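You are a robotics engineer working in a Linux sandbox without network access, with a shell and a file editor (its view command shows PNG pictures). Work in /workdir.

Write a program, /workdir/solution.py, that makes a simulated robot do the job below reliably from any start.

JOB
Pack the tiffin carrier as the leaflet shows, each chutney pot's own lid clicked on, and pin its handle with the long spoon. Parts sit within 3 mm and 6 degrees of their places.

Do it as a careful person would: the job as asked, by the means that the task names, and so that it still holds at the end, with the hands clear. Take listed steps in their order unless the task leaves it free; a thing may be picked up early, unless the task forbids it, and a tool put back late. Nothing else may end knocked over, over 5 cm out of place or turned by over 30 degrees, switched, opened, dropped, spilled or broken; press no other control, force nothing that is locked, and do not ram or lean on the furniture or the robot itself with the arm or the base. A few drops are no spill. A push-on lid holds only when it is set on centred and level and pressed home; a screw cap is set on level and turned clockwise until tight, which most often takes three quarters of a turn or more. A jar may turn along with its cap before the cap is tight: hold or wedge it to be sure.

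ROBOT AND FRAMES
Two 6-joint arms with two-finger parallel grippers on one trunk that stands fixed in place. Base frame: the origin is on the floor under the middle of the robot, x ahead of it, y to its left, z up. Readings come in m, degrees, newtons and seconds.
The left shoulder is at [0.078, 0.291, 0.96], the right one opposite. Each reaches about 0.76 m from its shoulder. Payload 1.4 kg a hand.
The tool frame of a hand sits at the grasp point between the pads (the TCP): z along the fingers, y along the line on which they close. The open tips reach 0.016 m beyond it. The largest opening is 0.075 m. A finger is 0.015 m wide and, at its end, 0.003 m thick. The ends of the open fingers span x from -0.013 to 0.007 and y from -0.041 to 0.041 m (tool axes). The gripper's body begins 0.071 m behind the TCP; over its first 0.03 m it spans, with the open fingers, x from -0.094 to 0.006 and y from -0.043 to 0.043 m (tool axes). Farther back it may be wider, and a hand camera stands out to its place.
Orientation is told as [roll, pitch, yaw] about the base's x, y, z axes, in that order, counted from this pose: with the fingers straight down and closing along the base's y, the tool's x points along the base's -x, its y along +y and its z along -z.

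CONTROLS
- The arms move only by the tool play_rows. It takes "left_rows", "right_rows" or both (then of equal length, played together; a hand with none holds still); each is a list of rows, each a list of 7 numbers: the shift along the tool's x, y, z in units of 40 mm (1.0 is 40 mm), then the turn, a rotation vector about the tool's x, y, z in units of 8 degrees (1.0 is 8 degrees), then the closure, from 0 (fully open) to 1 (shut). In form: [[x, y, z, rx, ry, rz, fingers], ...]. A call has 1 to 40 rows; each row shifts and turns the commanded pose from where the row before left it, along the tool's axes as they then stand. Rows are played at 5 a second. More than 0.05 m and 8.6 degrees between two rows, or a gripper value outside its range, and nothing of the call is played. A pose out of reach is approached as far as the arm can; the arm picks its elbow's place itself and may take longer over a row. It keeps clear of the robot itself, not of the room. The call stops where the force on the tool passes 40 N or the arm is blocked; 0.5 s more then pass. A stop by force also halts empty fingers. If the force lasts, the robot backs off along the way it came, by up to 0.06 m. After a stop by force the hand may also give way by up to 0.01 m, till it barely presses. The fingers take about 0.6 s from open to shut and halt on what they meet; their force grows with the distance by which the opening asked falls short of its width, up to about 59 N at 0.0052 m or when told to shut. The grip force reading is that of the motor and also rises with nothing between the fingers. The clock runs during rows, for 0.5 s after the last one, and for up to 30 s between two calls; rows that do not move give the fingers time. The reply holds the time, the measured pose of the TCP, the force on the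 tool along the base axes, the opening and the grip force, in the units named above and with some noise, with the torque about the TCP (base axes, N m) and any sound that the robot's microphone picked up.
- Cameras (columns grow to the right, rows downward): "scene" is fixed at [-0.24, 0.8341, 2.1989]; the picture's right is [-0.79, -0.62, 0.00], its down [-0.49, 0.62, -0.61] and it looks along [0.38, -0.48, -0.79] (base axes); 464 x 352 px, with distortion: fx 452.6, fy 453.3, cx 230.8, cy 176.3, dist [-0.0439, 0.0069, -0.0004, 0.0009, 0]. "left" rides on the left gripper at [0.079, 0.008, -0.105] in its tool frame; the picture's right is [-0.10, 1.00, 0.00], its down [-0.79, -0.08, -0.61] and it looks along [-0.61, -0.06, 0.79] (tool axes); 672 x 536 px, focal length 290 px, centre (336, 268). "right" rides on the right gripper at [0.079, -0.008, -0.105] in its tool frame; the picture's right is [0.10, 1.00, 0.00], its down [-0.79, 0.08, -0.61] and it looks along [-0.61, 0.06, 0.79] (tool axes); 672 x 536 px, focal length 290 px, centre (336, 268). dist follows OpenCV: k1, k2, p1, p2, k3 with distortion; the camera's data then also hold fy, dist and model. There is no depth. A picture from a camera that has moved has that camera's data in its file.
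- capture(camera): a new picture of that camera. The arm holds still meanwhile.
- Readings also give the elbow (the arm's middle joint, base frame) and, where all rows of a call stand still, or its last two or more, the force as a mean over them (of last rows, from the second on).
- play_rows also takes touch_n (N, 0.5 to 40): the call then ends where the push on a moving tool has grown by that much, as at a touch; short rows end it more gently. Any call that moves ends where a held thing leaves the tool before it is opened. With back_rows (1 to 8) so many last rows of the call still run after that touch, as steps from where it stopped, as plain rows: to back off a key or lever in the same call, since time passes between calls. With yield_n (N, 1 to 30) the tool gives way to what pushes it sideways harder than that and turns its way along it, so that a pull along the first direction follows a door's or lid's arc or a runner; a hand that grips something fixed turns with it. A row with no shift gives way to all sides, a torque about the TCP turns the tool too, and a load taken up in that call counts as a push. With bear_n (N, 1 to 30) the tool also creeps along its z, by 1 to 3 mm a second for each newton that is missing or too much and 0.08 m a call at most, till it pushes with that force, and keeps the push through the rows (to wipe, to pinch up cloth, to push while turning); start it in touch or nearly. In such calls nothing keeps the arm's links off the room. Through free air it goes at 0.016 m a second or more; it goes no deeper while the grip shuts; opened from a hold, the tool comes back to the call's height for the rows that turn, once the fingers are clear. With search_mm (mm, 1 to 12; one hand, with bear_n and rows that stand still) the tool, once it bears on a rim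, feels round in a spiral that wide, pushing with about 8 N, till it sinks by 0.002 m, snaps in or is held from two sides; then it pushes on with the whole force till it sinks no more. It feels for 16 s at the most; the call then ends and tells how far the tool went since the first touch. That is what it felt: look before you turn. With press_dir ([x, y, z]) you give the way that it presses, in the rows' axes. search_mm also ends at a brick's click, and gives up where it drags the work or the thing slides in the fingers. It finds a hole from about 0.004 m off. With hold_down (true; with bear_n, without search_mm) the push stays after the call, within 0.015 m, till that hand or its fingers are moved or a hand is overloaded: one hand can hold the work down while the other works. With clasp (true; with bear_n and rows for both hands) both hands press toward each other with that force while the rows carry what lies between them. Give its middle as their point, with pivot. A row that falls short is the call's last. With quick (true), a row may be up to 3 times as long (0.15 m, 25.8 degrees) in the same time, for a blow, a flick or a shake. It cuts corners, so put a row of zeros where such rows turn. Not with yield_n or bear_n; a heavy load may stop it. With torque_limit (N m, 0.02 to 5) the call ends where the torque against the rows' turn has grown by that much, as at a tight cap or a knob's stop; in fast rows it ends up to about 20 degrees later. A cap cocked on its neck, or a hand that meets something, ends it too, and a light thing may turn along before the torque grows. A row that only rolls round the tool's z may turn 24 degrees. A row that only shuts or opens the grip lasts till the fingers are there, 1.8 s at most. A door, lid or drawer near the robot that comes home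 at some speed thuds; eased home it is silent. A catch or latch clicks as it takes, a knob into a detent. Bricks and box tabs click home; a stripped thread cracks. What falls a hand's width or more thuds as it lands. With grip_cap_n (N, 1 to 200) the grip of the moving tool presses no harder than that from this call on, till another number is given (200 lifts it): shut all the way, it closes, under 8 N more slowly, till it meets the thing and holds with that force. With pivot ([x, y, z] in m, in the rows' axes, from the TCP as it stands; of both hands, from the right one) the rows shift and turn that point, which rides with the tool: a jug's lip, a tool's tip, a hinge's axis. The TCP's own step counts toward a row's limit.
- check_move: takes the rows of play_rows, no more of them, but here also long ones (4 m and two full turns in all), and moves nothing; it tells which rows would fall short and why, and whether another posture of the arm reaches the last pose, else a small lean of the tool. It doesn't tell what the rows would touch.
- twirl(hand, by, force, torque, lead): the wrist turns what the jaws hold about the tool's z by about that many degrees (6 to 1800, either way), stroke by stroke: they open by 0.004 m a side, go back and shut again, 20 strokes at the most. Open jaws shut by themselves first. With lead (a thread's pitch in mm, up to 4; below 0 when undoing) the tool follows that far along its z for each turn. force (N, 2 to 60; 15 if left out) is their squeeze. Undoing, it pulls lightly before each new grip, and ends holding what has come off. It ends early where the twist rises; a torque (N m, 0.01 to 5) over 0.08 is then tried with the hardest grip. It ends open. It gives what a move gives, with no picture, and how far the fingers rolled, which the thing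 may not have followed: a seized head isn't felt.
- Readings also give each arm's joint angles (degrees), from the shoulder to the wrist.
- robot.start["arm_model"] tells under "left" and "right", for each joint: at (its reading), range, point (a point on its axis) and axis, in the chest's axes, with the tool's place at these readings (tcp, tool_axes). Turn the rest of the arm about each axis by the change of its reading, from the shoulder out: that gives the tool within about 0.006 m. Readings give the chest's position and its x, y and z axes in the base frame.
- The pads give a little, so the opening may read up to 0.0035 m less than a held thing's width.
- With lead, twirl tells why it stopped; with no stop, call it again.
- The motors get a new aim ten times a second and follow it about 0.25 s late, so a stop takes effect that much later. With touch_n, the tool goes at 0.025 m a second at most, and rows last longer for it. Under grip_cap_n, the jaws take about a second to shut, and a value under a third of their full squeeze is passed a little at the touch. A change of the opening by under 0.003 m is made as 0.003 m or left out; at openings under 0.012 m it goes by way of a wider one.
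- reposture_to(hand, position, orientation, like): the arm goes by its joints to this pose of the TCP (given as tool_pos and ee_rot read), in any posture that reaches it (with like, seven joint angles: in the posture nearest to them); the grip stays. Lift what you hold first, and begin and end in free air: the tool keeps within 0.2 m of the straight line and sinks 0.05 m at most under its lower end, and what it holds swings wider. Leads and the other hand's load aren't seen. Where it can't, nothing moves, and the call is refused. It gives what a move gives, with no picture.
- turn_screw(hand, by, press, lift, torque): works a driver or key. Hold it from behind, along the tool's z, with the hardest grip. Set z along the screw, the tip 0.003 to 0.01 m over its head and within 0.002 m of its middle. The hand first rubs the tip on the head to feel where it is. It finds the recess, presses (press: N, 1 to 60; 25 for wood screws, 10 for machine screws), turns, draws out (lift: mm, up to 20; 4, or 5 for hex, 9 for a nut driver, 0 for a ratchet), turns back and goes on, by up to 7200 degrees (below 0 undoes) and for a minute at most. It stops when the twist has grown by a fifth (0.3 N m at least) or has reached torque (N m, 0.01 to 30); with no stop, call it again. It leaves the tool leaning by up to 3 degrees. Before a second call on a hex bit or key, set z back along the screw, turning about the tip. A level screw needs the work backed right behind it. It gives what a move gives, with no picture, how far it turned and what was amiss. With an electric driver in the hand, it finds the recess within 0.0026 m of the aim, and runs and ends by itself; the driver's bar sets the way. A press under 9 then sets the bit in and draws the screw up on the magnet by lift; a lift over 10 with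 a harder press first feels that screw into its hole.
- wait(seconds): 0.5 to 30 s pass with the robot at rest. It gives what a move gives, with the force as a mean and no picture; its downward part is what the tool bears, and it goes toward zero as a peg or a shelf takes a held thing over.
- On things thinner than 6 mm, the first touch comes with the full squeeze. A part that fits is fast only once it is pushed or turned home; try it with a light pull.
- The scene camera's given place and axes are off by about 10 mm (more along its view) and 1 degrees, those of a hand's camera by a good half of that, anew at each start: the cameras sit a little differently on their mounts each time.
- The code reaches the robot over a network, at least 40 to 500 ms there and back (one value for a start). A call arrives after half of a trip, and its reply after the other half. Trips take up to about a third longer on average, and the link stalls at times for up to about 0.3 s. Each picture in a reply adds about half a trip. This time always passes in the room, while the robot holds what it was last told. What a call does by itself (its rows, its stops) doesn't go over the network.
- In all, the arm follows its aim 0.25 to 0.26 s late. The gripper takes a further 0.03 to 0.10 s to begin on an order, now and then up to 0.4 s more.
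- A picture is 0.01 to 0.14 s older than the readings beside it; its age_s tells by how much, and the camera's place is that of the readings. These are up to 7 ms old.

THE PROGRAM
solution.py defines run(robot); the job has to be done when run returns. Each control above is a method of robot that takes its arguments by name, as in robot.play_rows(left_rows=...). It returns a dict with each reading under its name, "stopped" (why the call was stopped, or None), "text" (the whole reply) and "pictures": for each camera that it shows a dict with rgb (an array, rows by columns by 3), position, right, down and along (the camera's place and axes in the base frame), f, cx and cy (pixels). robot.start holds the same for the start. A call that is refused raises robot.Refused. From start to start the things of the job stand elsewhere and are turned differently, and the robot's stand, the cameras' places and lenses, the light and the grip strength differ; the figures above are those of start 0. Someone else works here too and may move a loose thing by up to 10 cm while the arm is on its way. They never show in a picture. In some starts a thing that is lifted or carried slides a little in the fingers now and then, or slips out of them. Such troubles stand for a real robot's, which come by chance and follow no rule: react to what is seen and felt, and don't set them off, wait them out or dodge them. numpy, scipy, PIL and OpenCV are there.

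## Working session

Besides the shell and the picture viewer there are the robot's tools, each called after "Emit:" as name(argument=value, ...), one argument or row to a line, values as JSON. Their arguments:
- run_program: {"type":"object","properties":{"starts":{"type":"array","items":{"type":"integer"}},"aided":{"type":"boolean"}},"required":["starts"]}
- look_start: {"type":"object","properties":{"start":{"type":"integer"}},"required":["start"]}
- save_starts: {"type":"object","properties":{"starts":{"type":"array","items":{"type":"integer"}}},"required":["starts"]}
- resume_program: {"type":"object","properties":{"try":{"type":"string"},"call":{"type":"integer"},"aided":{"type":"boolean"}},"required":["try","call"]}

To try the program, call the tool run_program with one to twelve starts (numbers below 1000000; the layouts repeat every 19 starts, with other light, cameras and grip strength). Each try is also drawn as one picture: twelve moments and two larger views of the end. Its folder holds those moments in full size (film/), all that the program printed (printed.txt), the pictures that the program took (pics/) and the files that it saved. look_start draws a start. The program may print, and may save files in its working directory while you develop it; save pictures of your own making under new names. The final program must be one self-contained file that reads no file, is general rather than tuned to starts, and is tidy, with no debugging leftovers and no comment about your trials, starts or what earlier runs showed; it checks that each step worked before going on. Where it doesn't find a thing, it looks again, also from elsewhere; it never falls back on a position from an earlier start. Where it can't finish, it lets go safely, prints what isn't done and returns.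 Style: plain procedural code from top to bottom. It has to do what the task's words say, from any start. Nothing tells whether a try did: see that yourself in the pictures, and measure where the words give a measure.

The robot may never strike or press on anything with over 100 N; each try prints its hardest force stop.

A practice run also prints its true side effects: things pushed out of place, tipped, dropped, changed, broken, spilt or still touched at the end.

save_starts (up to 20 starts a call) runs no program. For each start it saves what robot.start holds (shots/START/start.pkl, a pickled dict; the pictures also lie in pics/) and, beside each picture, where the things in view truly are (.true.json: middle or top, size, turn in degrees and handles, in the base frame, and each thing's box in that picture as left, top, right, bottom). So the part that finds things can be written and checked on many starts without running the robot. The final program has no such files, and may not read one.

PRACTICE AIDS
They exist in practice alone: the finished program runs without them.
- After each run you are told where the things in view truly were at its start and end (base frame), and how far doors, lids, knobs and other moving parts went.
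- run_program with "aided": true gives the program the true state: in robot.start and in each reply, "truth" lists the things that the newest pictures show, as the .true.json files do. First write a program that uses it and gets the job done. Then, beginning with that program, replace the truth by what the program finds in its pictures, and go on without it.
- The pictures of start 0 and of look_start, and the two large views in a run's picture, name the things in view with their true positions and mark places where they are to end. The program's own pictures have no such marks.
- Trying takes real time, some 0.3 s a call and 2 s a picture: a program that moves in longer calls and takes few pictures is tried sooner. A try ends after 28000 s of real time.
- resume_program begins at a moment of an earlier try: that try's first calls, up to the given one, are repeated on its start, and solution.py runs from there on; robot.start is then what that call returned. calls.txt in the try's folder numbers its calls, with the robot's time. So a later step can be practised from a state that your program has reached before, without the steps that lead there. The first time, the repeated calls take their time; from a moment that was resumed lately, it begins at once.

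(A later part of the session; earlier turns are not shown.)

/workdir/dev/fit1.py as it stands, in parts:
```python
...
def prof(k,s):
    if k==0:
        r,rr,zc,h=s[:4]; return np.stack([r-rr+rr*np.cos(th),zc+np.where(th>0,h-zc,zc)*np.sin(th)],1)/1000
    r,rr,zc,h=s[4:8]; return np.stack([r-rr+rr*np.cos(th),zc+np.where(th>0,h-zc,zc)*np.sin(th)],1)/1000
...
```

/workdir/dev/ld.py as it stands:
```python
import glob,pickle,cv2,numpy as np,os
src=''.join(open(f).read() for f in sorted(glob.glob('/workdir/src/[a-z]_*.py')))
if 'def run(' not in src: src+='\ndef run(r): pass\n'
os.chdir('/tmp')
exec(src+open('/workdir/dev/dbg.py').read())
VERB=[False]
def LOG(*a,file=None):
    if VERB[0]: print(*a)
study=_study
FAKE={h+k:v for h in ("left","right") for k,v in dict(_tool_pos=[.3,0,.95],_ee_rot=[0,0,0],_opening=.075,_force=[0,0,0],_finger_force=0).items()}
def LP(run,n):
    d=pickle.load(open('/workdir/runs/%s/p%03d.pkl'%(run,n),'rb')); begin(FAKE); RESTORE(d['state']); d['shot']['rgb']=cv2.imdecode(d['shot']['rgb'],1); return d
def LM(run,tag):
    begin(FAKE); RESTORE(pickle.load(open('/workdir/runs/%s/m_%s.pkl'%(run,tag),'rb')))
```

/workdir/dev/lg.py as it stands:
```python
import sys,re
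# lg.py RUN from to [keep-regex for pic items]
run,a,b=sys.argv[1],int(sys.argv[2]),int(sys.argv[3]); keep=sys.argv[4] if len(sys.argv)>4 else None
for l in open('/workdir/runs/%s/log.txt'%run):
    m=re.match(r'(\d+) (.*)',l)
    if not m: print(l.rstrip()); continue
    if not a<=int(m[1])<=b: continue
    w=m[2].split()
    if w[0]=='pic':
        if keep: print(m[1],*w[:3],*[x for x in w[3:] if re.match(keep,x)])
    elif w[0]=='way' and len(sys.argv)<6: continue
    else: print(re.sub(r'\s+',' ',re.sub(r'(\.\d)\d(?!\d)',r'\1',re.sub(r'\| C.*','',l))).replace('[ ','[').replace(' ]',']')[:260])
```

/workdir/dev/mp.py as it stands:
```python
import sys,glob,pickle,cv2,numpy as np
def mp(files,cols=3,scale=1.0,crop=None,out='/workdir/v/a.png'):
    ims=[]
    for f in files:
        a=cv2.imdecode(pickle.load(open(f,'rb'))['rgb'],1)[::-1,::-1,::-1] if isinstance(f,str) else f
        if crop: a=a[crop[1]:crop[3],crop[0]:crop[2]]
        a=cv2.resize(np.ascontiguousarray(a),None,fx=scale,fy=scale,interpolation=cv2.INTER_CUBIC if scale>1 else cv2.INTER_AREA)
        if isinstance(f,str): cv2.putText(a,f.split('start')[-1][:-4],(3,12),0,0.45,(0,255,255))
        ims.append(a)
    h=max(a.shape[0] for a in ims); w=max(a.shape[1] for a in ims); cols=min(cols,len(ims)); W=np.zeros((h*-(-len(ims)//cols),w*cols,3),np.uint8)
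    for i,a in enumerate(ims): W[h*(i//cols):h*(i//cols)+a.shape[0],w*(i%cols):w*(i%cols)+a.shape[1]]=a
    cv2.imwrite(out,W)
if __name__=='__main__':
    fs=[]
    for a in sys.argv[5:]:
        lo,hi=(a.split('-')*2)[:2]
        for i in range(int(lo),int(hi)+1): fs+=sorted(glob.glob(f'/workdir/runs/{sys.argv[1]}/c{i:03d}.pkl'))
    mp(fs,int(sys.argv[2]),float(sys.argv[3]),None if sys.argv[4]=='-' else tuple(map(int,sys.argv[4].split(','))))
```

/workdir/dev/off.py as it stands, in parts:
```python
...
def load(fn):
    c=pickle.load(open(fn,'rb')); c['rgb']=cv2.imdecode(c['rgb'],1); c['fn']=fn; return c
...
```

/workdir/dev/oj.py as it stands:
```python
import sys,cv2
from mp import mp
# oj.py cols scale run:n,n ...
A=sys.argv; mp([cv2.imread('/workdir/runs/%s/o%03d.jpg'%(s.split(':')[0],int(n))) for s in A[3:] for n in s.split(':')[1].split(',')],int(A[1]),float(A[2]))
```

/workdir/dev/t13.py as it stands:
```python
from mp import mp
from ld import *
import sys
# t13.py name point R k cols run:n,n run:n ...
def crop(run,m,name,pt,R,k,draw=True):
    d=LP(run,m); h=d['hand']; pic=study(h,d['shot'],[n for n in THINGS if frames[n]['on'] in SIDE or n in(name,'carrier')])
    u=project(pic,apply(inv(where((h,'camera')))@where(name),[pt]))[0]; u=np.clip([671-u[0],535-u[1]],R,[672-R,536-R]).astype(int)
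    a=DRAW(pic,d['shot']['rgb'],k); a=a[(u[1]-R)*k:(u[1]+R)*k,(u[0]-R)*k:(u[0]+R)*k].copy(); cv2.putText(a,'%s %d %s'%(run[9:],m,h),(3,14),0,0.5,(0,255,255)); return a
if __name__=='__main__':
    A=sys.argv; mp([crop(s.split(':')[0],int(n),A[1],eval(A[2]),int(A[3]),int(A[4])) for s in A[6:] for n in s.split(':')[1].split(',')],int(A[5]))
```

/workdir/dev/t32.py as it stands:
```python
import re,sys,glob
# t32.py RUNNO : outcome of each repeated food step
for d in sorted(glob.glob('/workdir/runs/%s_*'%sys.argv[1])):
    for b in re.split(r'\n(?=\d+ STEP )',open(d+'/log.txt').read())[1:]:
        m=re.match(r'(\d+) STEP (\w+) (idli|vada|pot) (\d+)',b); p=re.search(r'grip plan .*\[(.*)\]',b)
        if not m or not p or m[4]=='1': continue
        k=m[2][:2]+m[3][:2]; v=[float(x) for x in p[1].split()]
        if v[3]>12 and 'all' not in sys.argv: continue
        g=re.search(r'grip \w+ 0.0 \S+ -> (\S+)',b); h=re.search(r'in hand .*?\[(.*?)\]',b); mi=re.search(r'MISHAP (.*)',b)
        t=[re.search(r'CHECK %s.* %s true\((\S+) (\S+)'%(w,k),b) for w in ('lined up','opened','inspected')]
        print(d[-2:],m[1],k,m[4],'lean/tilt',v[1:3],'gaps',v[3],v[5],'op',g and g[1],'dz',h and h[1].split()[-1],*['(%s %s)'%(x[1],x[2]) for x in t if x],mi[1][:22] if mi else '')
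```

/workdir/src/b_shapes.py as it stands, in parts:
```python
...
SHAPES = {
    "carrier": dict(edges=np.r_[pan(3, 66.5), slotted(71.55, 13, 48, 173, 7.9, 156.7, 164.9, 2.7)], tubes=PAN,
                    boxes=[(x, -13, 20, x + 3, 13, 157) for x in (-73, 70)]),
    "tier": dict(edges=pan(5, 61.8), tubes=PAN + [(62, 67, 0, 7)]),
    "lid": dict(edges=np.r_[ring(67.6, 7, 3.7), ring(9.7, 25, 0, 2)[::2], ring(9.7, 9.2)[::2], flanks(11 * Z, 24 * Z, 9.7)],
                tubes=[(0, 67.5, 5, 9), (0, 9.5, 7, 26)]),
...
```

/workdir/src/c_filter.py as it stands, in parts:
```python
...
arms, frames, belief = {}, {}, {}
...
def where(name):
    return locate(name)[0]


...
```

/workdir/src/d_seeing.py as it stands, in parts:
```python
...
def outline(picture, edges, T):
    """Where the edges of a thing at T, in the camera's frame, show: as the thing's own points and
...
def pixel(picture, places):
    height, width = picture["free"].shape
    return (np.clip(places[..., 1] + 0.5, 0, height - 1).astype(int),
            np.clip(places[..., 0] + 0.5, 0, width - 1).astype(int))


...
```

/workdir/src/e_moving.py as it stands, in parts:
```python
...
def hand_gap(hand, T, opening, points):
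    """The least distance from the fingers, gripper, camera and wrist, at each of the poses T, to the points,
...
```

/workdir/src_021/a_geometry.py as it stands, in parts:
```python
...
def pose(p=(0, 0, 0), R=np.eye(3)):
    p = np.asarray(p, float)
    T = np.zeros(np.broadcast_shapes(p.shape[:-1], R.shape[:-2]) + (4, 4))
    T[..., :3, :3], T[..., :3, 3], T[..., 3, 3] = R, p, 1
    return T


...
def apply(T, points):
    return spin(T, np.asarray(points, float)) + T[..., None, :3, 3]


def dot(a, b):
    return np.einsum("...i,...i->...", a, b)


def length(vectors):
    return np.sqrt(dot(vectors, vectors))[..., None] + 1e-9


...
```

View /workdir/v/a.png

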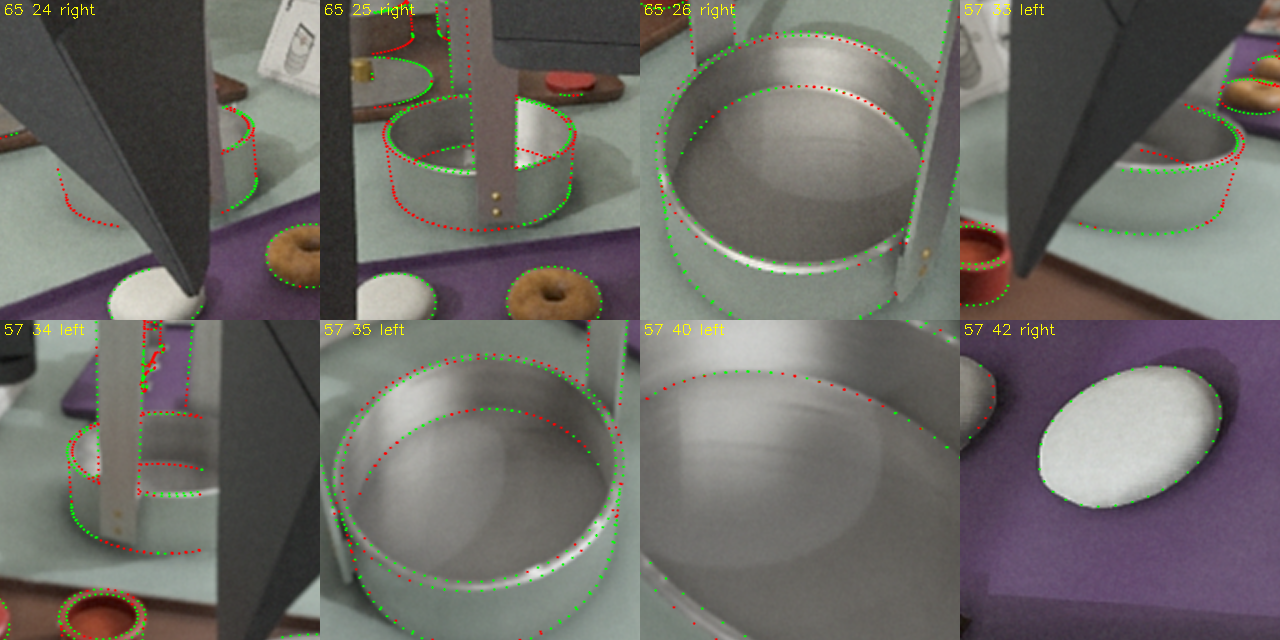

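```bash
cd /workdir/dev; for s in 57 58 59 60 61 62 63 64 65 66; do awk -v s=$s '/ pic /{p=$3} /CHECK found/{print s,$1,"pic",p,$4,$5,$6,$7,$8,$9,$10,$11,$12}' ../runs/023_start$s/log.txt; done; grep -h "forced drop\|MISHAP lies" ../runs/023_*/log.txt | cut -c1-130 | sed 's/MISHAP//' | paste - - | cut -c1-170
```

```text
57 114 pic 55 fiid true(29.0 -19.8 3.4 t0) mine(24.1 -17.8 6.8 t32.7)
57 138 pic 62 fiid true(30.0 -17.0 4.4 t0) mine(27.4 -8.5 7.7 t52.3)
58 78 pic 47 fiid true(186.8 13.4 3.4 t0) mine(186.9 13.2 3.0 t0.4)
58 191 pic 76 thid true(90.2 127.4 -0.6 t180) mine(90.1 127.1 -0.1 t4.7)
58 441 pic 147 grca true(-87.6 209.2 4.3 t0) mine(-88.8 210.5 3.0 t1.3)
58 582 pic 187 seva true(202.5 85.1 4.0 t0) mine(202.3 86.3 4.1 t1.5)
59 143 pic 64 thid true(286.6 3.0 3.4 t0) mine(286.5 1.7 4.5 t1.9)
59 222 pic 86 foid true(-34.8 23.8 3.4 t0) mine(-34.2 24.8 1.2 t11.9)
59 255 pic 92 foid true(-27.3 31.4 3.4 t0) mine(-26.5 33.2 1.1 t10.4)
60 146 pic 63 thid true(137.6 78.2 8.4 t23) mine(137.3 78.1 8.5 t22.8)
60 232 pic 85 foid true(-25.3 27.0 3.4 t0) mine(-24.9 26.6 3.7 t6.0)
60 555 pic 175 seva true(-25.3 -13.4 86.0 t0) mine(-23.7 -9.6 90.9 t30.1)
60 578 pic 182 seva true(-32.8 -23.4 86.0 t0) mine(-32.5 -22.8 87.2 t6.9)
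60 686 pic 210 lid true(7.0 -61.7 127.5 t0) mine(7.2 -60.1 128.9 t0.7)
60 775 pic 240 spo true(239.8 -25.7 -4.2 t1) mine(240.4 -23.9 -6.7 t3.7)
61 87 pic 51 fiid true(30.6 -29.4 4.4 t0) mine(25.8 -30.9 14.7 t40.6)
62 83 pic 47 fiid true(265.4 93.2 10.4 t147) mine(264.5 91.7 12.4 t32.3)
63 81 pic 47 fiid true(240.1 1.8 3.4 t0) mine(239.6 2.8 3.7 t2.4)
63 272 pic 101 foid true(-36.5 22.2 3.4 t0) mine(-36.4 24.5 1.4 t6.5)
64 81 pic 47 fiid true(123.7 -18.5 3.4 t0) mine(123.7 -17.0 3.6 t2.1)
64 317 pic 117 reca NOTRUTH mine(-203.3 139.0 4.2) | C [0.39, 0.041]
65 80 pic 47 fiid true(19.7 -19.9 3.4 t0) mine(18.1 -16.2 3.2 t25.3)
66 81 pic 47 fiid true(39.7 6.2 3.4 t180) mine(40.9 6.2 2.9 t3.6)
180  forced drop third idli [492. -21. 148.] rel [43. 77.]	182  lies [([0.548, -0.052, 0.749], 180)]
431  forced drop green cap [595. 141.  89.] rel [-80. 212.]	433  lies [([0.591, 0.154, 0.749], 0)]
572  forced drop second vada [ 539. -163.   51.] rel [202.  86.]	574  lies [([0.538, -0.157, 0.754], 0)]
696  forced drop handle [ 601. -158.  150.] rel [211. 148.]	698  lies [([0.686, -0.147, 0.763], 97)]
133  forced drop third idli [ 444. -283.   50.] rel [286.   2.]	135  lies [([0.453, -0.288, 0.753], 0)]
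136  forced drop third idli [496. -92. 138.] rel [140.  79.]	138  lies [([0.503, -0.088, 0.758], 23)]
545  forced drop second vada [385.  63. 145.] rel [-23. -13.]	547  lies [([0.389, 0.065, 0.836], 0)]
676  forced drop lid [345.  31. 203.] rel [  5. -57.]	678  lies [([0.346, 0.026, 0.881], 0)]
765  forced drop spoon [ 407. -199.   86.] rel [240. -26.]	767  lies [([0.416, -0.199, 0.746], 1)]
68  forced drop first idli [377. -35. 214.] rel [ 29. -27.]	70  lies [([0.378, -0.038, 0.754], 0)]
73  forced drop first idli [ 521. -207.  116.] rel [224.  91.]	75  lies [([0.54, -0.243, 0.76], 147)]
604  forced drop second tier [328.  -9. 197.] rel [ -3. -67.]	606  lies [([0.447, 0.188, 0.081], 92)]
71  forced drop first idli [ 446. -235.   44.] rel [239.   3.]	73  lies [([0.45, -0.236, 0.753], 0)]
71  forced drop first idli [395. -90. 197.] rel [122. -14.]	73  lies [([0.408, -0.094, 0.753], 0)]
409  forced drop second tier [280.   3. 172.] rel [ 38. -95.]	411  lies [([0.308, 0.009, 0.025], 2)]
70  forced drop first idli [385.  12. 101.] rel [ 16. -20.]	72  lies [([0.386, 0.019, 0.754], 0)]
71  forced drop first idli [353.  15. 201.] rel [59. -8.]	73  lies [([0.369, 0.039, 0.753], 180)]
482  forced drop second tier [264.  50. 150.] rel [  9. -86.]	484  lies [([0.322, 0.111, 0.068], 89)]
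```

```bash
cd /workdir/dev; python3 t13.py carrier "[0,0,30]" 75 2 4 023_start65:45,46,47 023_start57:53,54,55 023_start61:49,50,51 023_start60:173,174,175
```

```text
(no output)
```

View /workdir/v/a.png

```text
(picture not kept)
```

```bash
cd /workdir/dev; for s in 61 62; do awk '/ pic /{p=$3} /CHECK inspected/{for(i=1;i<=NF;i++) if($i=="seid") print $1,"pic",p,$(i+1),$(i+2),$(i+5),$(i+6),$(i+7)}' ../runs/023_start$s/log.txt; done; python3 lg.py 023_start63 88 128 'fiid' | grep -v "travel\|grip right" | cut -c1-150; python3 lg.py 023_start62 83 112 'fiid' | grep -v "travel\|grip right" | cut -c1-150
```

```text
194 pic 77 true(-24.8 -25.1 mine(-24.9 -27.9 3.6
216 pic 84 true(-25.9 -25.9 mine(-25.6 -28.3 3.6
241 pic 91 true(-24.9 -26.0 mine(-24.8 -29.0 3.6
268 pic 98 true(-26.9 -25.7 mine(-26.6 -27.9 3.7
299 pic 106 true(-26.9 -25.7 mine(-26.6 -28.4 4.5
322 pic 113 true(-25.1 -27.0 mine(-25.7 -26.7 3.7
348 pic 121 true(-25.1 -27.0 mine(-25.3 -29.2 3.6
371 pic 128 true(-27.1 -26.7 mine(-26.0 -29.0 3.6
170 pic 70 true(-25.3 -26.8 mine(-25.1 -28.5 3.8
194 pic 77 true(-25.3 -26.8 mine(-26.0 -29.2 3.9
220 pic 84 true(-25.3 -26.8 mine(-24.5 -28.4 3.7
246 pic 91 true(-26.3 -26.7 mine(-25.5 -28.5 3.7
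271 pic 98 true(-27.3 -26.5 mine(-26.7 -28.4 3.7
300 pic 106 true(-28.3 -26.3 mine(-27.0 -29.2 4.7
330 pic 113 true(-25.9 -24.7 mine(-25.9 -24.7 3.6
359 pic 121 true(-24.8 -23.9 mine(-26.5 -24.6 3.6
390 pic 128 true(-24.8 -23.9 mine(-26.7 -24.4 3.6
90 pic 50 right fiid:0.75:0.7:4
90 in hand first idli [-1.4 -0.0 -1.7] [0.2 0.5 -0.0] 
90 release first idli [-3. -5. 112.] 0.3 [] 
92 pic 51 right fiid:0.81:0.5:3
92 CHECK top fiid true(14.6 -20.9 91.4 t6) mine(14.2 -19.7 91.3 t5.4) 
94 pic 52 right fiid:0.58:0.8:3
95 settle right 1 [-0.5 0.0 -0.4 -0.5 0.0 -0.4] [-0.0 -0.0 -0.0] 
96 CHECK lined up fiid true(25.4 -28.9 10.4 t6) mine(25.1 -27.3 10.2 t5.1) 
98 CHECK opened fiid true(26.3 -29.0 4.4 t0) mine(26.1 -27.9 3.7 t0.0) 
100 pic 53 right fiid:0.67:0.8:4
102 pic 54 right fiid:0.65:0.5:2
104 pic 55 right fiid:0.58:0.3:1
104 CHECK inspected fiid true(26.5 -28.1 4.4 t0) mine(27.0 -28.6 3.6 t0.0) 
104 ===== first idli clock 230.5 cpu 38 
104 STEP first idli 4 
104 grip plan first idli right style/gap,spare x2 [0. -5. -10. 5.6 11.9 6.1 10.7] 
107 pic 56 right fiid:0.73:0.4:1
109 pic 57 right fiid:0.62:0.7:1
111 MISHAP something is in the right hand's way 
111 STEP first idli 5 
112 grip plan first idli right style/gap,spare x2 [0. -5. -10. 5.7 12. 6.1 10.9] 
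115 pic 58 right fiid:0.62:0.7:1
117 pic 59 right fiid:0.61:0.6:1
119 MISHAP something is in the right hand's way 
119 STEP first idli 6 
120 grip plan first idli right style/gap,spare x2 [0. -5. -10. 5.7 12.3 6.1 11.1] 
123 pic 60 right fiid:0.64:0.9:1
125 pic 61 right fiid:0.6:0.9:1
127 MISHAP something is in the right hand's way 
127 STEP second idli 1 
128 grip plan second idli right style/gap,spare x2 [0. 5. 0. 31.7 40.7 3.4 16.9] 
83 pic 47 right
83 SOUGHT first idli [527.6 -251.9 753.8] [-30.3 11.0 -0.0] None ('first idli', 0.8, 0.3, 5) 
83 CHECK found fiid true(265.4 93.2 10.4 t147) mine(264.5 91.7 12.4 t32.3) 
83 STEP first idli 3 
83 grip plan first idli right style/gap,spare x2 [0. 40. 0. 5.5 10.7 -1.1 36.1] 
86 pic 48 right fiid:0.83:1.3:5
88 pic 49 right fiid:0.85:0.6:2
89 settle right 1 [-0.2 -0.3 0.3] [-0.0 0.0 -0.0] 
91 pic 50 right fiid:0.8:0.4:2
94 settle right 3 [0.3 0.6 0.4] [0.1 -0.1 0.] 
97 pic 51 right fiid:0.81:1.3:4
97 in hand first idli [0.1 0.0 0.1] [0.0 0.4 0.0] 
97 release first idli [5. 9. -20.] 1.7 [] 
100 pic 52 right fiid:0.71:0.7:3
100 CHECK top fiid true(27.6 -26.5 70.4 t169) mine(27.3 -27.1 70.4 t9.9) 
102 pic 53 right fiid:0.53:1.3:3
104 MISHAP something is in the right hand's way 
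104 STEP first idli 4 
106 release first idli [0. 0. -72.] 0.0 [] 
109 pic 54 right fiid:0.81:0.7:3
109 CHECK top fiid true(396.7 -21.7 44.4 t179) mine(394.8 -23.8 44.8 t0.6) 
```

```bash
cd /workdir/dev; python3 t13.py "second idli" "[0,0,10]" 45 3 5 023_start61:82,83,84,90,91 023_start62:75,76,77,83,84; grep "^10[5-9] \|^11[01] " ../runs/023_start63/moves.txt | sed 's/way.*err/err/' | cut -c1-160
```

```text
106 drive right 8 miss [ 0.06  0.62 -0.74  0.56 -0.03  0.14] err [ 0.6 -0.3  1.4] F [3.5 2.9 0.8] op 52.1 
108 drive right 15 miss [-0.16  0.46  0.88 -0.88  0.12 -0.  ] err [0.6 2.8 6.9] F [3.3 3.3 3.2] op 52.1 
110 drive right 5 miss [ 0.02  1.12  0.53 -1.24 -0.94  0.4 ] err [ 2.8 -1.8 11.2] F [3.4 4.  5.8] op 52.1 
111 drive right 4 miss [-0.18  1.    0.56 -1.27 -0.87  0.18] err [ 1.8 -0.2 10.4] F [-1.5 -0.9  6.5] op 52.1 
```

View /workdir/v/a.png

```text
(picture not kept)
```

```bash
cd /workdir/dev; cat > t33.py <<'EOF'
from ld import *
import re,sys
# dataset of inspect pictures of food with truth
out=[]
for run in sorted(sum([glob.glob('/workdir/runs/%s_*'%r) for r in sys.argv[2:]],[])):
    run=run.split('/')[-1]; pic=0
    for l in open('/workdir/runs/%s/log.txt'%run):
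        if m:=re.match(r'\d+ pic (\d+)',l): pic=int(m[1])
        if 'CHECK inspected' in l:
            its={m[1]:[float(x) for x in m.groups()[1:]] for m in re.finditer(r'(\w\w(?:id|va)) true\((\S+) (\S+) (\S+) t\S+\) mine\((\S+) (\S+) (\S+) t',l)}
            if not its: continue
            for n in pic-1,pic:
                d=LP(run,n); p=study(d['hand'],d['shot'],['carrier']); C=inv(where((d['hand'],'camera')))@where('carrier')
                out.append(dict(run=run,n=n,last=pic,C=C,f=p['f'],centre=p['centre'],its=its,free=np.packbits(p['free'])))
pickle.dump(out,open(sys.argv[1],'wb')); print(len(out))
EOF
(python3 t33.py /workdir/dev/idl1.pkl 020 023 & python3 t33.py /workdir/dev/idl2.pkl 021 019; wait)
cat > t34.py <<'EOF'
from ld import *
import sys
D=pickle.load(open('/workdir/dev/idl1.pkl','rb'))+pickle.load(open('/workdir/dev/idl2.pkl','rb'))
def RGB(d): return cv2.imdecode(pickle.load(open('/workdir/runs/%s/p%03d.pkl'%(d['run'],d['n']),'rb'))['shot']['rgb'],1)
def unwrap(d,k,rgb,rs=np.arange(-10,10.1,.5)):
    e=SHAPES['idli' if k[2:]=='id' else 'vada']['edges']; v=d['its'][k]
    _,_,u,ac=outline(d,e,d['C']@pose([v[0],v[1],3.7 if k[2:]=='id' else 85.7])); ac=ac/length(ac)
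    return cv2.remap(rgb.astype(np.float32),(u[None]+rs[:,None,None]*ac[None]).astype(np.float32),None,cv2.INTER_LINEAR)
if __name__=='__main__':
    rows=[]; seen=set()
    for d in D:
        if len(d['its'])==4 and d['n']==d['last'] and d['run'] not in seen and d['run'][-2:] in ('61','62','40','48','58','33'):
            seen.add(d['run']); rgb=cv2.GaussianBlur(RGB(d).astype(np.float32),(0,0),.7); r=[]
            for k in d['its']:
                U=unwrap(d,k,rgb)+2; L=np.log(U.mean(2)); c=np.log(U[...,:2].mean(2)/U[...,2])
                r+=[np.clip(128+(L-np.median(L))*130,0,255),np.clip(128+(c-np.median(c))*900,0,255),np.zeros((len(L),2))]
            rows+=[np.hstack(r),np.zeros((2,np.hstack(r).shape[1]))]
    a=cv2.resize(np.vstack(rows).astype(np.uint8),None,fx=4,fy=3,interpolation=cv2.INTER_NEAREST); a=cv2.cvtColor(a,8); a[61::129,::6]=(0,0,255); cv2.imwrite('/workdir/v/a.png',a)
EOF
python3 t34.py
```

```text
252
320
```

View /workdir/v/a.png

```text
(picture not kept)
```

```bash
cd /workdir/dev; cat > t35.py <<'EOF'
from t34 import *
from scipy.optimize import minimize
rs=np.arange(-12,12.1,.5); U=[];N=[];meta=[]
for d in D:
    ks=[k for k in d['its'] if k[2:]=='id' and abs(d['its'][k][2]-3.7)<1.5]
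    if not ks: continue
    rgb=cv2.GaussianBlur(RGB(d).astype(np.float32),(0,0),.7); free=np.unpackbits(d['free'])[:536*672].reshape(536,672)
    for k in ks:
        e=SHAPES['idli']['edges']; v=d['its'][k]; o=[outline(d,e,d['C']@pose([v[0]+a,v[1]+b,3.7])) for a,b in ((0,0),(1,0),(0,1))]; ac=o[0][3]/length(o[0][3])
        P=o[0][0]+[v[0],v[1],3.7]; eye=inv(d['C'])[:3,3]; ok=free[pixel(dict(free=free),o[0][2])]>0
        ok&=norm((P+(eye-P)*((45-P[:,2])/(eye[2]-P[:,2]))[:,None])[:,:2],axis=1)<63
        for x in (-71,71):
            t=(x-P[:,0])/(eye[0]-P[:,0]); Q=P+(eye-P)*t[:,None]; ok&=~((t>0)&(np.abs(Q[:,1])<14)&(Q[:,2]<174))
        u=np.log(unwrap(d,k,rgb,rs)+5); U.append(np.stack([u.mean(2),u[...,:2].mean(2)-u[...,2]])*ok); N.append([dot(o[j][2]-o[0][2],ac) for j in (1,2)]); meta.append((d['run'],d['last'],k,v[3]-v[0],v[4]-v[1]))
pickle.dump((np.array(U,np.float32),np.array(N),meta),open('/tmp/prof.pkl','wb')); print(len(U))
EOF
python3 t35.py; cat > t36.py <<'EOF'
import pickle,numpy as np,collections,scipy.sparse as sp
from scipy.optimize import minimize
np.set_printoptions(precision=2,suppress=True,linewidth=200)
U,N,meta=pickle.load(open('/tmp/prof.pkl','rb')); keys=sorted({m[:3] for m in meta}); ix={k:i for i,k in enumerate(keys)}; gi=np.array([ix[m[:3]] for m in meta])
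mine=np.zeros((len(keys),2)); mine[gi]=[m[3:] for m in meta]
G=np.stack(np.meshgrid(*[np.arange(-4,4.1,.5)]*2),-1).reshape(-1,2); G=G[np.linalg.norm(G,axis=1)<4.1]
taps=np.arange(-5,6); F=np.stack([U[:,c,10+2*t:39+2*t]-U[:,c,10:39] for c in (0,1) for t in taps],-1)*np.repeat([1,8],11).astype(np.float32)  # n,29,36,22
r=(np.einsum('gj,nji->ngi',G,N)*2+14).clip(0,27.999); lo=r.astype(int); fr=r-lo; n,g,i=np.indices(r.shape)
A=sp.csr_matrix((np.r_[(1-fr).ravel(),fr.ravel()].astype(np.float32),(np.tile((gi[n]*len(G)+g).ravel(),2),np.r_[((n*29+lo)*36+i).ravel(),((n*29+lo+1)*36+i).ravel()])),shape=(len(keys)*len(G),F[...,0].size))
tg=np.exp(-(G**2).sum(1)/2/.25**2); tg/=tg.sum(); F2=F.reshape(-1,22)
def rep(tag,e):
    d=np.linalg.norm(e,axis=1); print(tag,'rms %.2f p99 %.2f max %.2f n>1.7: %d/%d'%(np.sqrt((d**2).mean()),np.quantile(d,.99),d.max(),(d>1.7).sum(),len(d)),*[e[[k[2]==q for k in keys]].mean(0) for q in ('fiid','seid','thid','foid')])
def est(resp,s=1):
    S=s*(A@resp.ravel().astype(np.float32)).reshape(len(keys),-1); p=np.exp(S-S.max(1,keepdims=True)); return p/p.sum(1,keepdims=True)
def loss(w):
    t=np.tanh(F2@w[:22].astype(np.float32)+np.float32(w[23])); p=est(t,w[22]); dS=(A.T@(p-tg).ravel().astype(np.float32))/len(keys); dz=dS*(1-t*t)*np.float32(w[22])
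    return -(tg*np.log(p+1e-30)).sum(1).mean()+1e-5*(w[:22]**2).sum(), np.r_[dz@F2+2e-5*w[:22],dS@t,dz.sum()].astype(float)
if __name__=='__main__':
    rep('mine',mine); w=np.zeros(24); w[[1,7]]=1; w[4]=-2; w[22]=.5
    o=minimize(loss,w,jac=True,method='L-BFGS-B',options=dict(maxiter=150)); w=o.x; print(o.fun,w[22:])
    for c in 0,1: v=w[11*c:11*c+11].copy(); v[5]=0; v[5]=-v.sum(); print(v)
    rep('learn',est(np.tanh(F2@w[:22]+w[23]),w[22])@G)
EOF
python3 t36.py
```

```text
932
mine rms 0.90 p99 3.03 max 3.51 n>1.7: 24/466 [ 0.16 -0.2 ] [ 0.14 -0.51] [-0.11  0.13] [-0.02  0.38]
3.5361222777295174 [0.25 1.5 ]
[ 2.93 -3.92 -4.41  0.87  3.82  3.45 -5.13 -9.05  4.78  6.86 -0.2 ]
[-6.84 -4.19 -2.46  6.57 10.01 -3.44 -4.38  0.85 -4.46 -1.37  9.72]
learn rms 0.91 p99 1.97 max 2.24 n>1.7: 15/466 [-0.18  0.1 ] [-0.25 -0.01] [-0.37 -0.61] [-0.2  -0.58]
```

```bash
cd /workdir/dev; cat > t37.py <<'EOF'
from t36 import *
def P(c,t): return U[:,c,10+int(2*t):39+int(2*t)]
res=[]
def tr(tag,resp,s):
    e=est(resp,s)@G; d=np.linalg.norm(e,axis=1); res.append((np.sqrt((d**2).mean()),tag,e))
for a,b,c in [(-2,-.5,1),(-1.5,0,1.5),(-2,0,2),(-2.5,-.5,1.5),(-3,-.5,2),(-1,.5,2)]:
    for k in 3,10,30: tr('curv %s %s %s k%s'%(a,b,c,k),np.tanh(k*(P(0,a)-2*P(0,b)+P(0,c))),1)
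for a,b in [(-1,1),(-1,2),(-1.5,1.5),(-2,2),(-1,3),(0,2)]:
    for k in 10,40: tr('chr %s %s k%s'%(a,b,k),np.tanh(k*(P(1,a)-P(1,b))),40/k)
for k in 5,15,40:
    for h in 1,1.5:
        sharp=P(0,h)-P(0,-h)-(P(0,3*h)-P(0,-3*h))/3
        tr('sharp+ %s %s'%(k,h),np.tanh(k*sharp),1); tr('|sharp| %s %s'%(k,h),np.tanh(k*np.abs(sharp)),1)
for m in 1,2,4:
  for b in 0,-.5:
    for k in 3,10: tr('both m%s b%s k%s'%(m,b,k),np.tanh(k*(P(0,b-2)-2*P(0,b)+P(0,b+2)+m*(P(1,b-1)-P(1,b+2)))),1)
res.sort(key=lambda r:r[0]); seen=collections.Counter()
for r,tag,e in res:
    seen[tag[:4]]+=1
    if seen[tag[:4]]<=3: rep(tag,e)
rep('avg',(res[0][2]+mine)/2)
d=np.linalg.norm(mine,axis=1); print([(k[0][-2:],k[1],k[2][:2],round(x,1)) for k,x in zip(keys,d.tolist()) if x>1.7])
EOF
python3 t37.py
```

```text
|sharp| 5 1 rms 0.65 p99 1.55 max 1.78 n>1.7: 2/466 [-0.07  0.  ] [-0.16 -0.05] [-0.08 -0.05] [-0.11  0.08]
|sharp| 15 1 rms 0.69 p99 1.61 max 2.01 n>1.7: 4/466 [-0.03 -0.01] [-0.09 -0.02] [-0.04 -0.12] [-0.11 -0.05]
|sharp| 5 1.5 rms 0.77 p99 1.91 max 2.38 n>1.7: 11/466 [ 0.1  -0.09] [-0.02 -0.22] [ 0.02 -0.09] [ 0.01 -0.13]
both m1 b0 k10 rms 1.16 p99 2.32 max 2.58 n>1.7: 53/466 [-0.69  0.35] [-0.35  0.08] [ 0.05 -0.82] [-0.22 -0.73]
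curv -1.5 0 1.5 k10 rms 1.16 p99 2.25 max 2.47 n>1.7: 54/466 [-0.68  0.29] [-0.33  0.07] [-0.02 -0.83] [-0.2  -0.79]
both m2 b0 k10 rms 1.17 p99 2.42 max 2.62 n>1.7: 58/466 [-0.69  0.4 ] [-0.35  0.1 ] [ 0.05 -0.87] [-0.23 -0.73]
curv -2 0 2 k10 rms 1.18 p99 2.36 max 2.55 n>1.7: 54/466 [-0.7  0.3] [-0.35  0.06] [ 0.04 -0.79] [-0.21 -0.75]
curv -1.5 0 1.5 k30 rms 1.18 p99 2.25 max 2.59 n>1.7: 60/466 [-0.68  0.3 ] [-0.32  0.03] [ 0.02 -0.77] [-0.23 -0.72]
both m4 b0 k10 rms 1.20 p99 2.44 max 2.67 n>1.7: 68/466 [-0.7   0.49] [-0.35  0.16] [ 0.05 -0.98] [-0.24 -0.77]
chr 0 2 k40 rms 1.50 p99 3.71 max 3.90 n>1.7: 86/466 [-0.47  0.39] [-0.38  0.12] [-0.81  0.77] [-0.21 -0.31]
chr 0 2 k10 rms 1.56 p99 3.81 max 3.99 n>1.7: 84/466 [-0.53  0.34] [-0.43  0.02] [-0.73  0.78] [-0.25 -0.29]
sharp+ 5 1 rms 1.64 p99 3.25 max 3.58 n>1.7: 177/466 [-0.56  0.58] [0.77 0.49] [-0.25  0.72] [-0.87  0.44]
chr -1 3 k40 rms 1.82 p99 3.86 max 3.94 n>1.7: 141/466 [-0.49  0.62] [-0.15  0.41] [-1.25  1.38] [-0.38  0.53]
sharp+ 15 1 rms 1.96 p99 3.69 max 3.86 n>1.7: 232/466 [-0.81  0.69] [1.   0.73] [-0.47  0.82] [-1.32  0.52]
sharp+ 40 1 rms 2.13 p99 3.86 max 3.95 n>1.7: 253/466 [-0.93  0.79] [1.   0.77] [-0.27  1.05] [-1.6  0.6]
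avg rms 0.72 p99 1.77 max 2.02 n>1.7: 7/466 [ 0.05 -0.1 ] [-0.01 -0.28] [-0.09  0.04] [-0.07  0.23]
[('t4', 61, 'se', 2.7), ('t4', 68, 'se', 3.1), ('25', 73, 'fo', 2.2), ('27', 64, 'fi', 1.7), ('40', 72, 'se', 2.7), ('40', 80, 'se', 3.3), ('40', 87, 'se', 3.2), ('48', 73, 'se', 3.5), ('61', 77, 'se', 2.8), ('61', 84, 'se', 2.4), ('61', 91, 'se', 3.0), ('61', 98, 'se', 2.2), ('61', 106, 'se', 2.7), ('61', 121, 'se', 2.2), ('61', 128, 'se', 2.5), ('62', 70, 'se', 1.7), ('62', 77, 'se', 2.5), ('62', 84, 'se', 1.8), ('62', 91, 'se', 2.0), ('62', 98, 'se', 2.0), ('62', 106, 'se', 3.2), ('62', 121, 'se', 1.8), ('62', 128, 'se', 2.0), ('63', 69, 'se', 2.2)]
```

```bash
cd /workdir/dev; cat > /tmp/t.py <<'EOF'
import sys; sys.path.insert(0,'/workdir/dev')
from ld import *
np.set_printoptions(precision=0)
for run,n in (('023_start63',57),('023_start63',59),('023_start62',53),('023_start57',52)):
    d=LP(run,n); study(d['hand'],d['shot'],['carrier']); H=where('right'); P=apply(where('carrier'),frames['carrier']['cloud']); op=arms['right']['opening']
    g=np.array([hand_gap('right',H[None],op,p[None])[0] for p in P]); Q=apply(inv(H),P); C=frames['carrier']['cloud']
    print(run,n,'op',op,'tool in carrier',(inv(where('carrier'))@H)[:3,3],'q',arms['right']['q'],'xaxis',100*(inv(where('carrier'))@H)[:3,0])
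    for sel in (C[:,2]<47,(C[:,2]>47)&(C[:,0]>0),(C[:,2]>47)&(C[:,0]<0)):
        i=np.flatnonzero(sel)[np.argmin(g[sel])]; print('   gap %.1f'%g[i],'carrier pt',C[i],'tool pt',Q[i])
    print('   tops',apply(inv(H)@where('carrier'),[[71,13,173],[71,-13,173],[-71,13,173],[-71,-13,173]]).tolist().__repr__()[:0],*apply(inv(H)@where('carrier'),[[71,13,173],[71,-13,173],[-71,13,173],[-71,-13,173]]))
EOF
python3 /tmp/t.py; python3 oj.py 2 0.9 023_start63:57,56
```

```text
023_start63 57 op 52.1 tool in carrier [ 30. -22.  57.] q [40. 59. 60. 67. 97. 15.] xaxis [ 28. -96.   8.]
   gap 1.8 carrier pt [ 61. -20.  45.] tool pt [  6. -28.  18.]
   gap 1.0 carrier pt [ 70. -13. 111.] tool pt [  7. -50. -46.]
   gap 20.5 carrier pt [-70.  13. 127.] tool pt [-56.  72. -88.]
   tops  [ -12.  -69. -107.] [  13.  -61. -106.] [ -52.   65. -133.] [ -27.   73. -133.]
023_start63 59 op 52.1 tool in carrier [ 30. -22.  57.] q [40. 58. 61. 67. 97. 15.] xaxis [ 29. -96.   8.]
   gap 2.0 carrier pt [ 61. -20.  45.] tool pt [  6. -28.  18.]
   gap 0.6 carrier pt [ 70. -13. 119.] tool pt [  8. -51. -53.]
   gap 20.1 carrier pt [-70.  13. 127.] tool pt [-57.  72. -88.]
   tops  [ -13.  -69. -106.] [  12.  -61. -106.] [ -53.   64. -133.] [ -28.   72. -133.]
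023_start62 53 op 43.3 tool in carrier [ 18. -26.  49.] q [ 49.  34. 113.  15. 128.  81.] xaxis [-60. -47. -65.]
   gap 1.9 carrier pt [ 34. -55.  45.] tool pt [  6. -31. -10.]
   gap 9.9 carrier pt [ 73. -13. 142.] tool pt [-99. -12. -43.]
   gap 30.1 carrier pt [-72. -11. 173.] tool pt [ -35.  103. -110.]
   tops  [-131.   13.  -50.] [-119.   -4.  -66.] [-46. 118. -95.] [ -34.  101. -111.]
023_start57 52 op 49.8 tool in carrier [ 27. -27.  31.] q [ 42.  57.  69.  58. 100.   2.] xaxis [ 43. -90.  -0.]
   gap 4.5 carrier pt [ 61. -20.  45.] tool pt [  9. -36.  -8.]
   gap 5.5 carrier pt [ 70. -13.  88.] tool pt [  6. -55. -49.]
   gap 6.8 carrier pt [-70.  13.  96.] tool pt [-78.  57. -77.]
   tops  [ -17.  -82. -130.] [   7.  -70. -132.] [ -78.   44. -152.] [ -55.   55. -154.]
```

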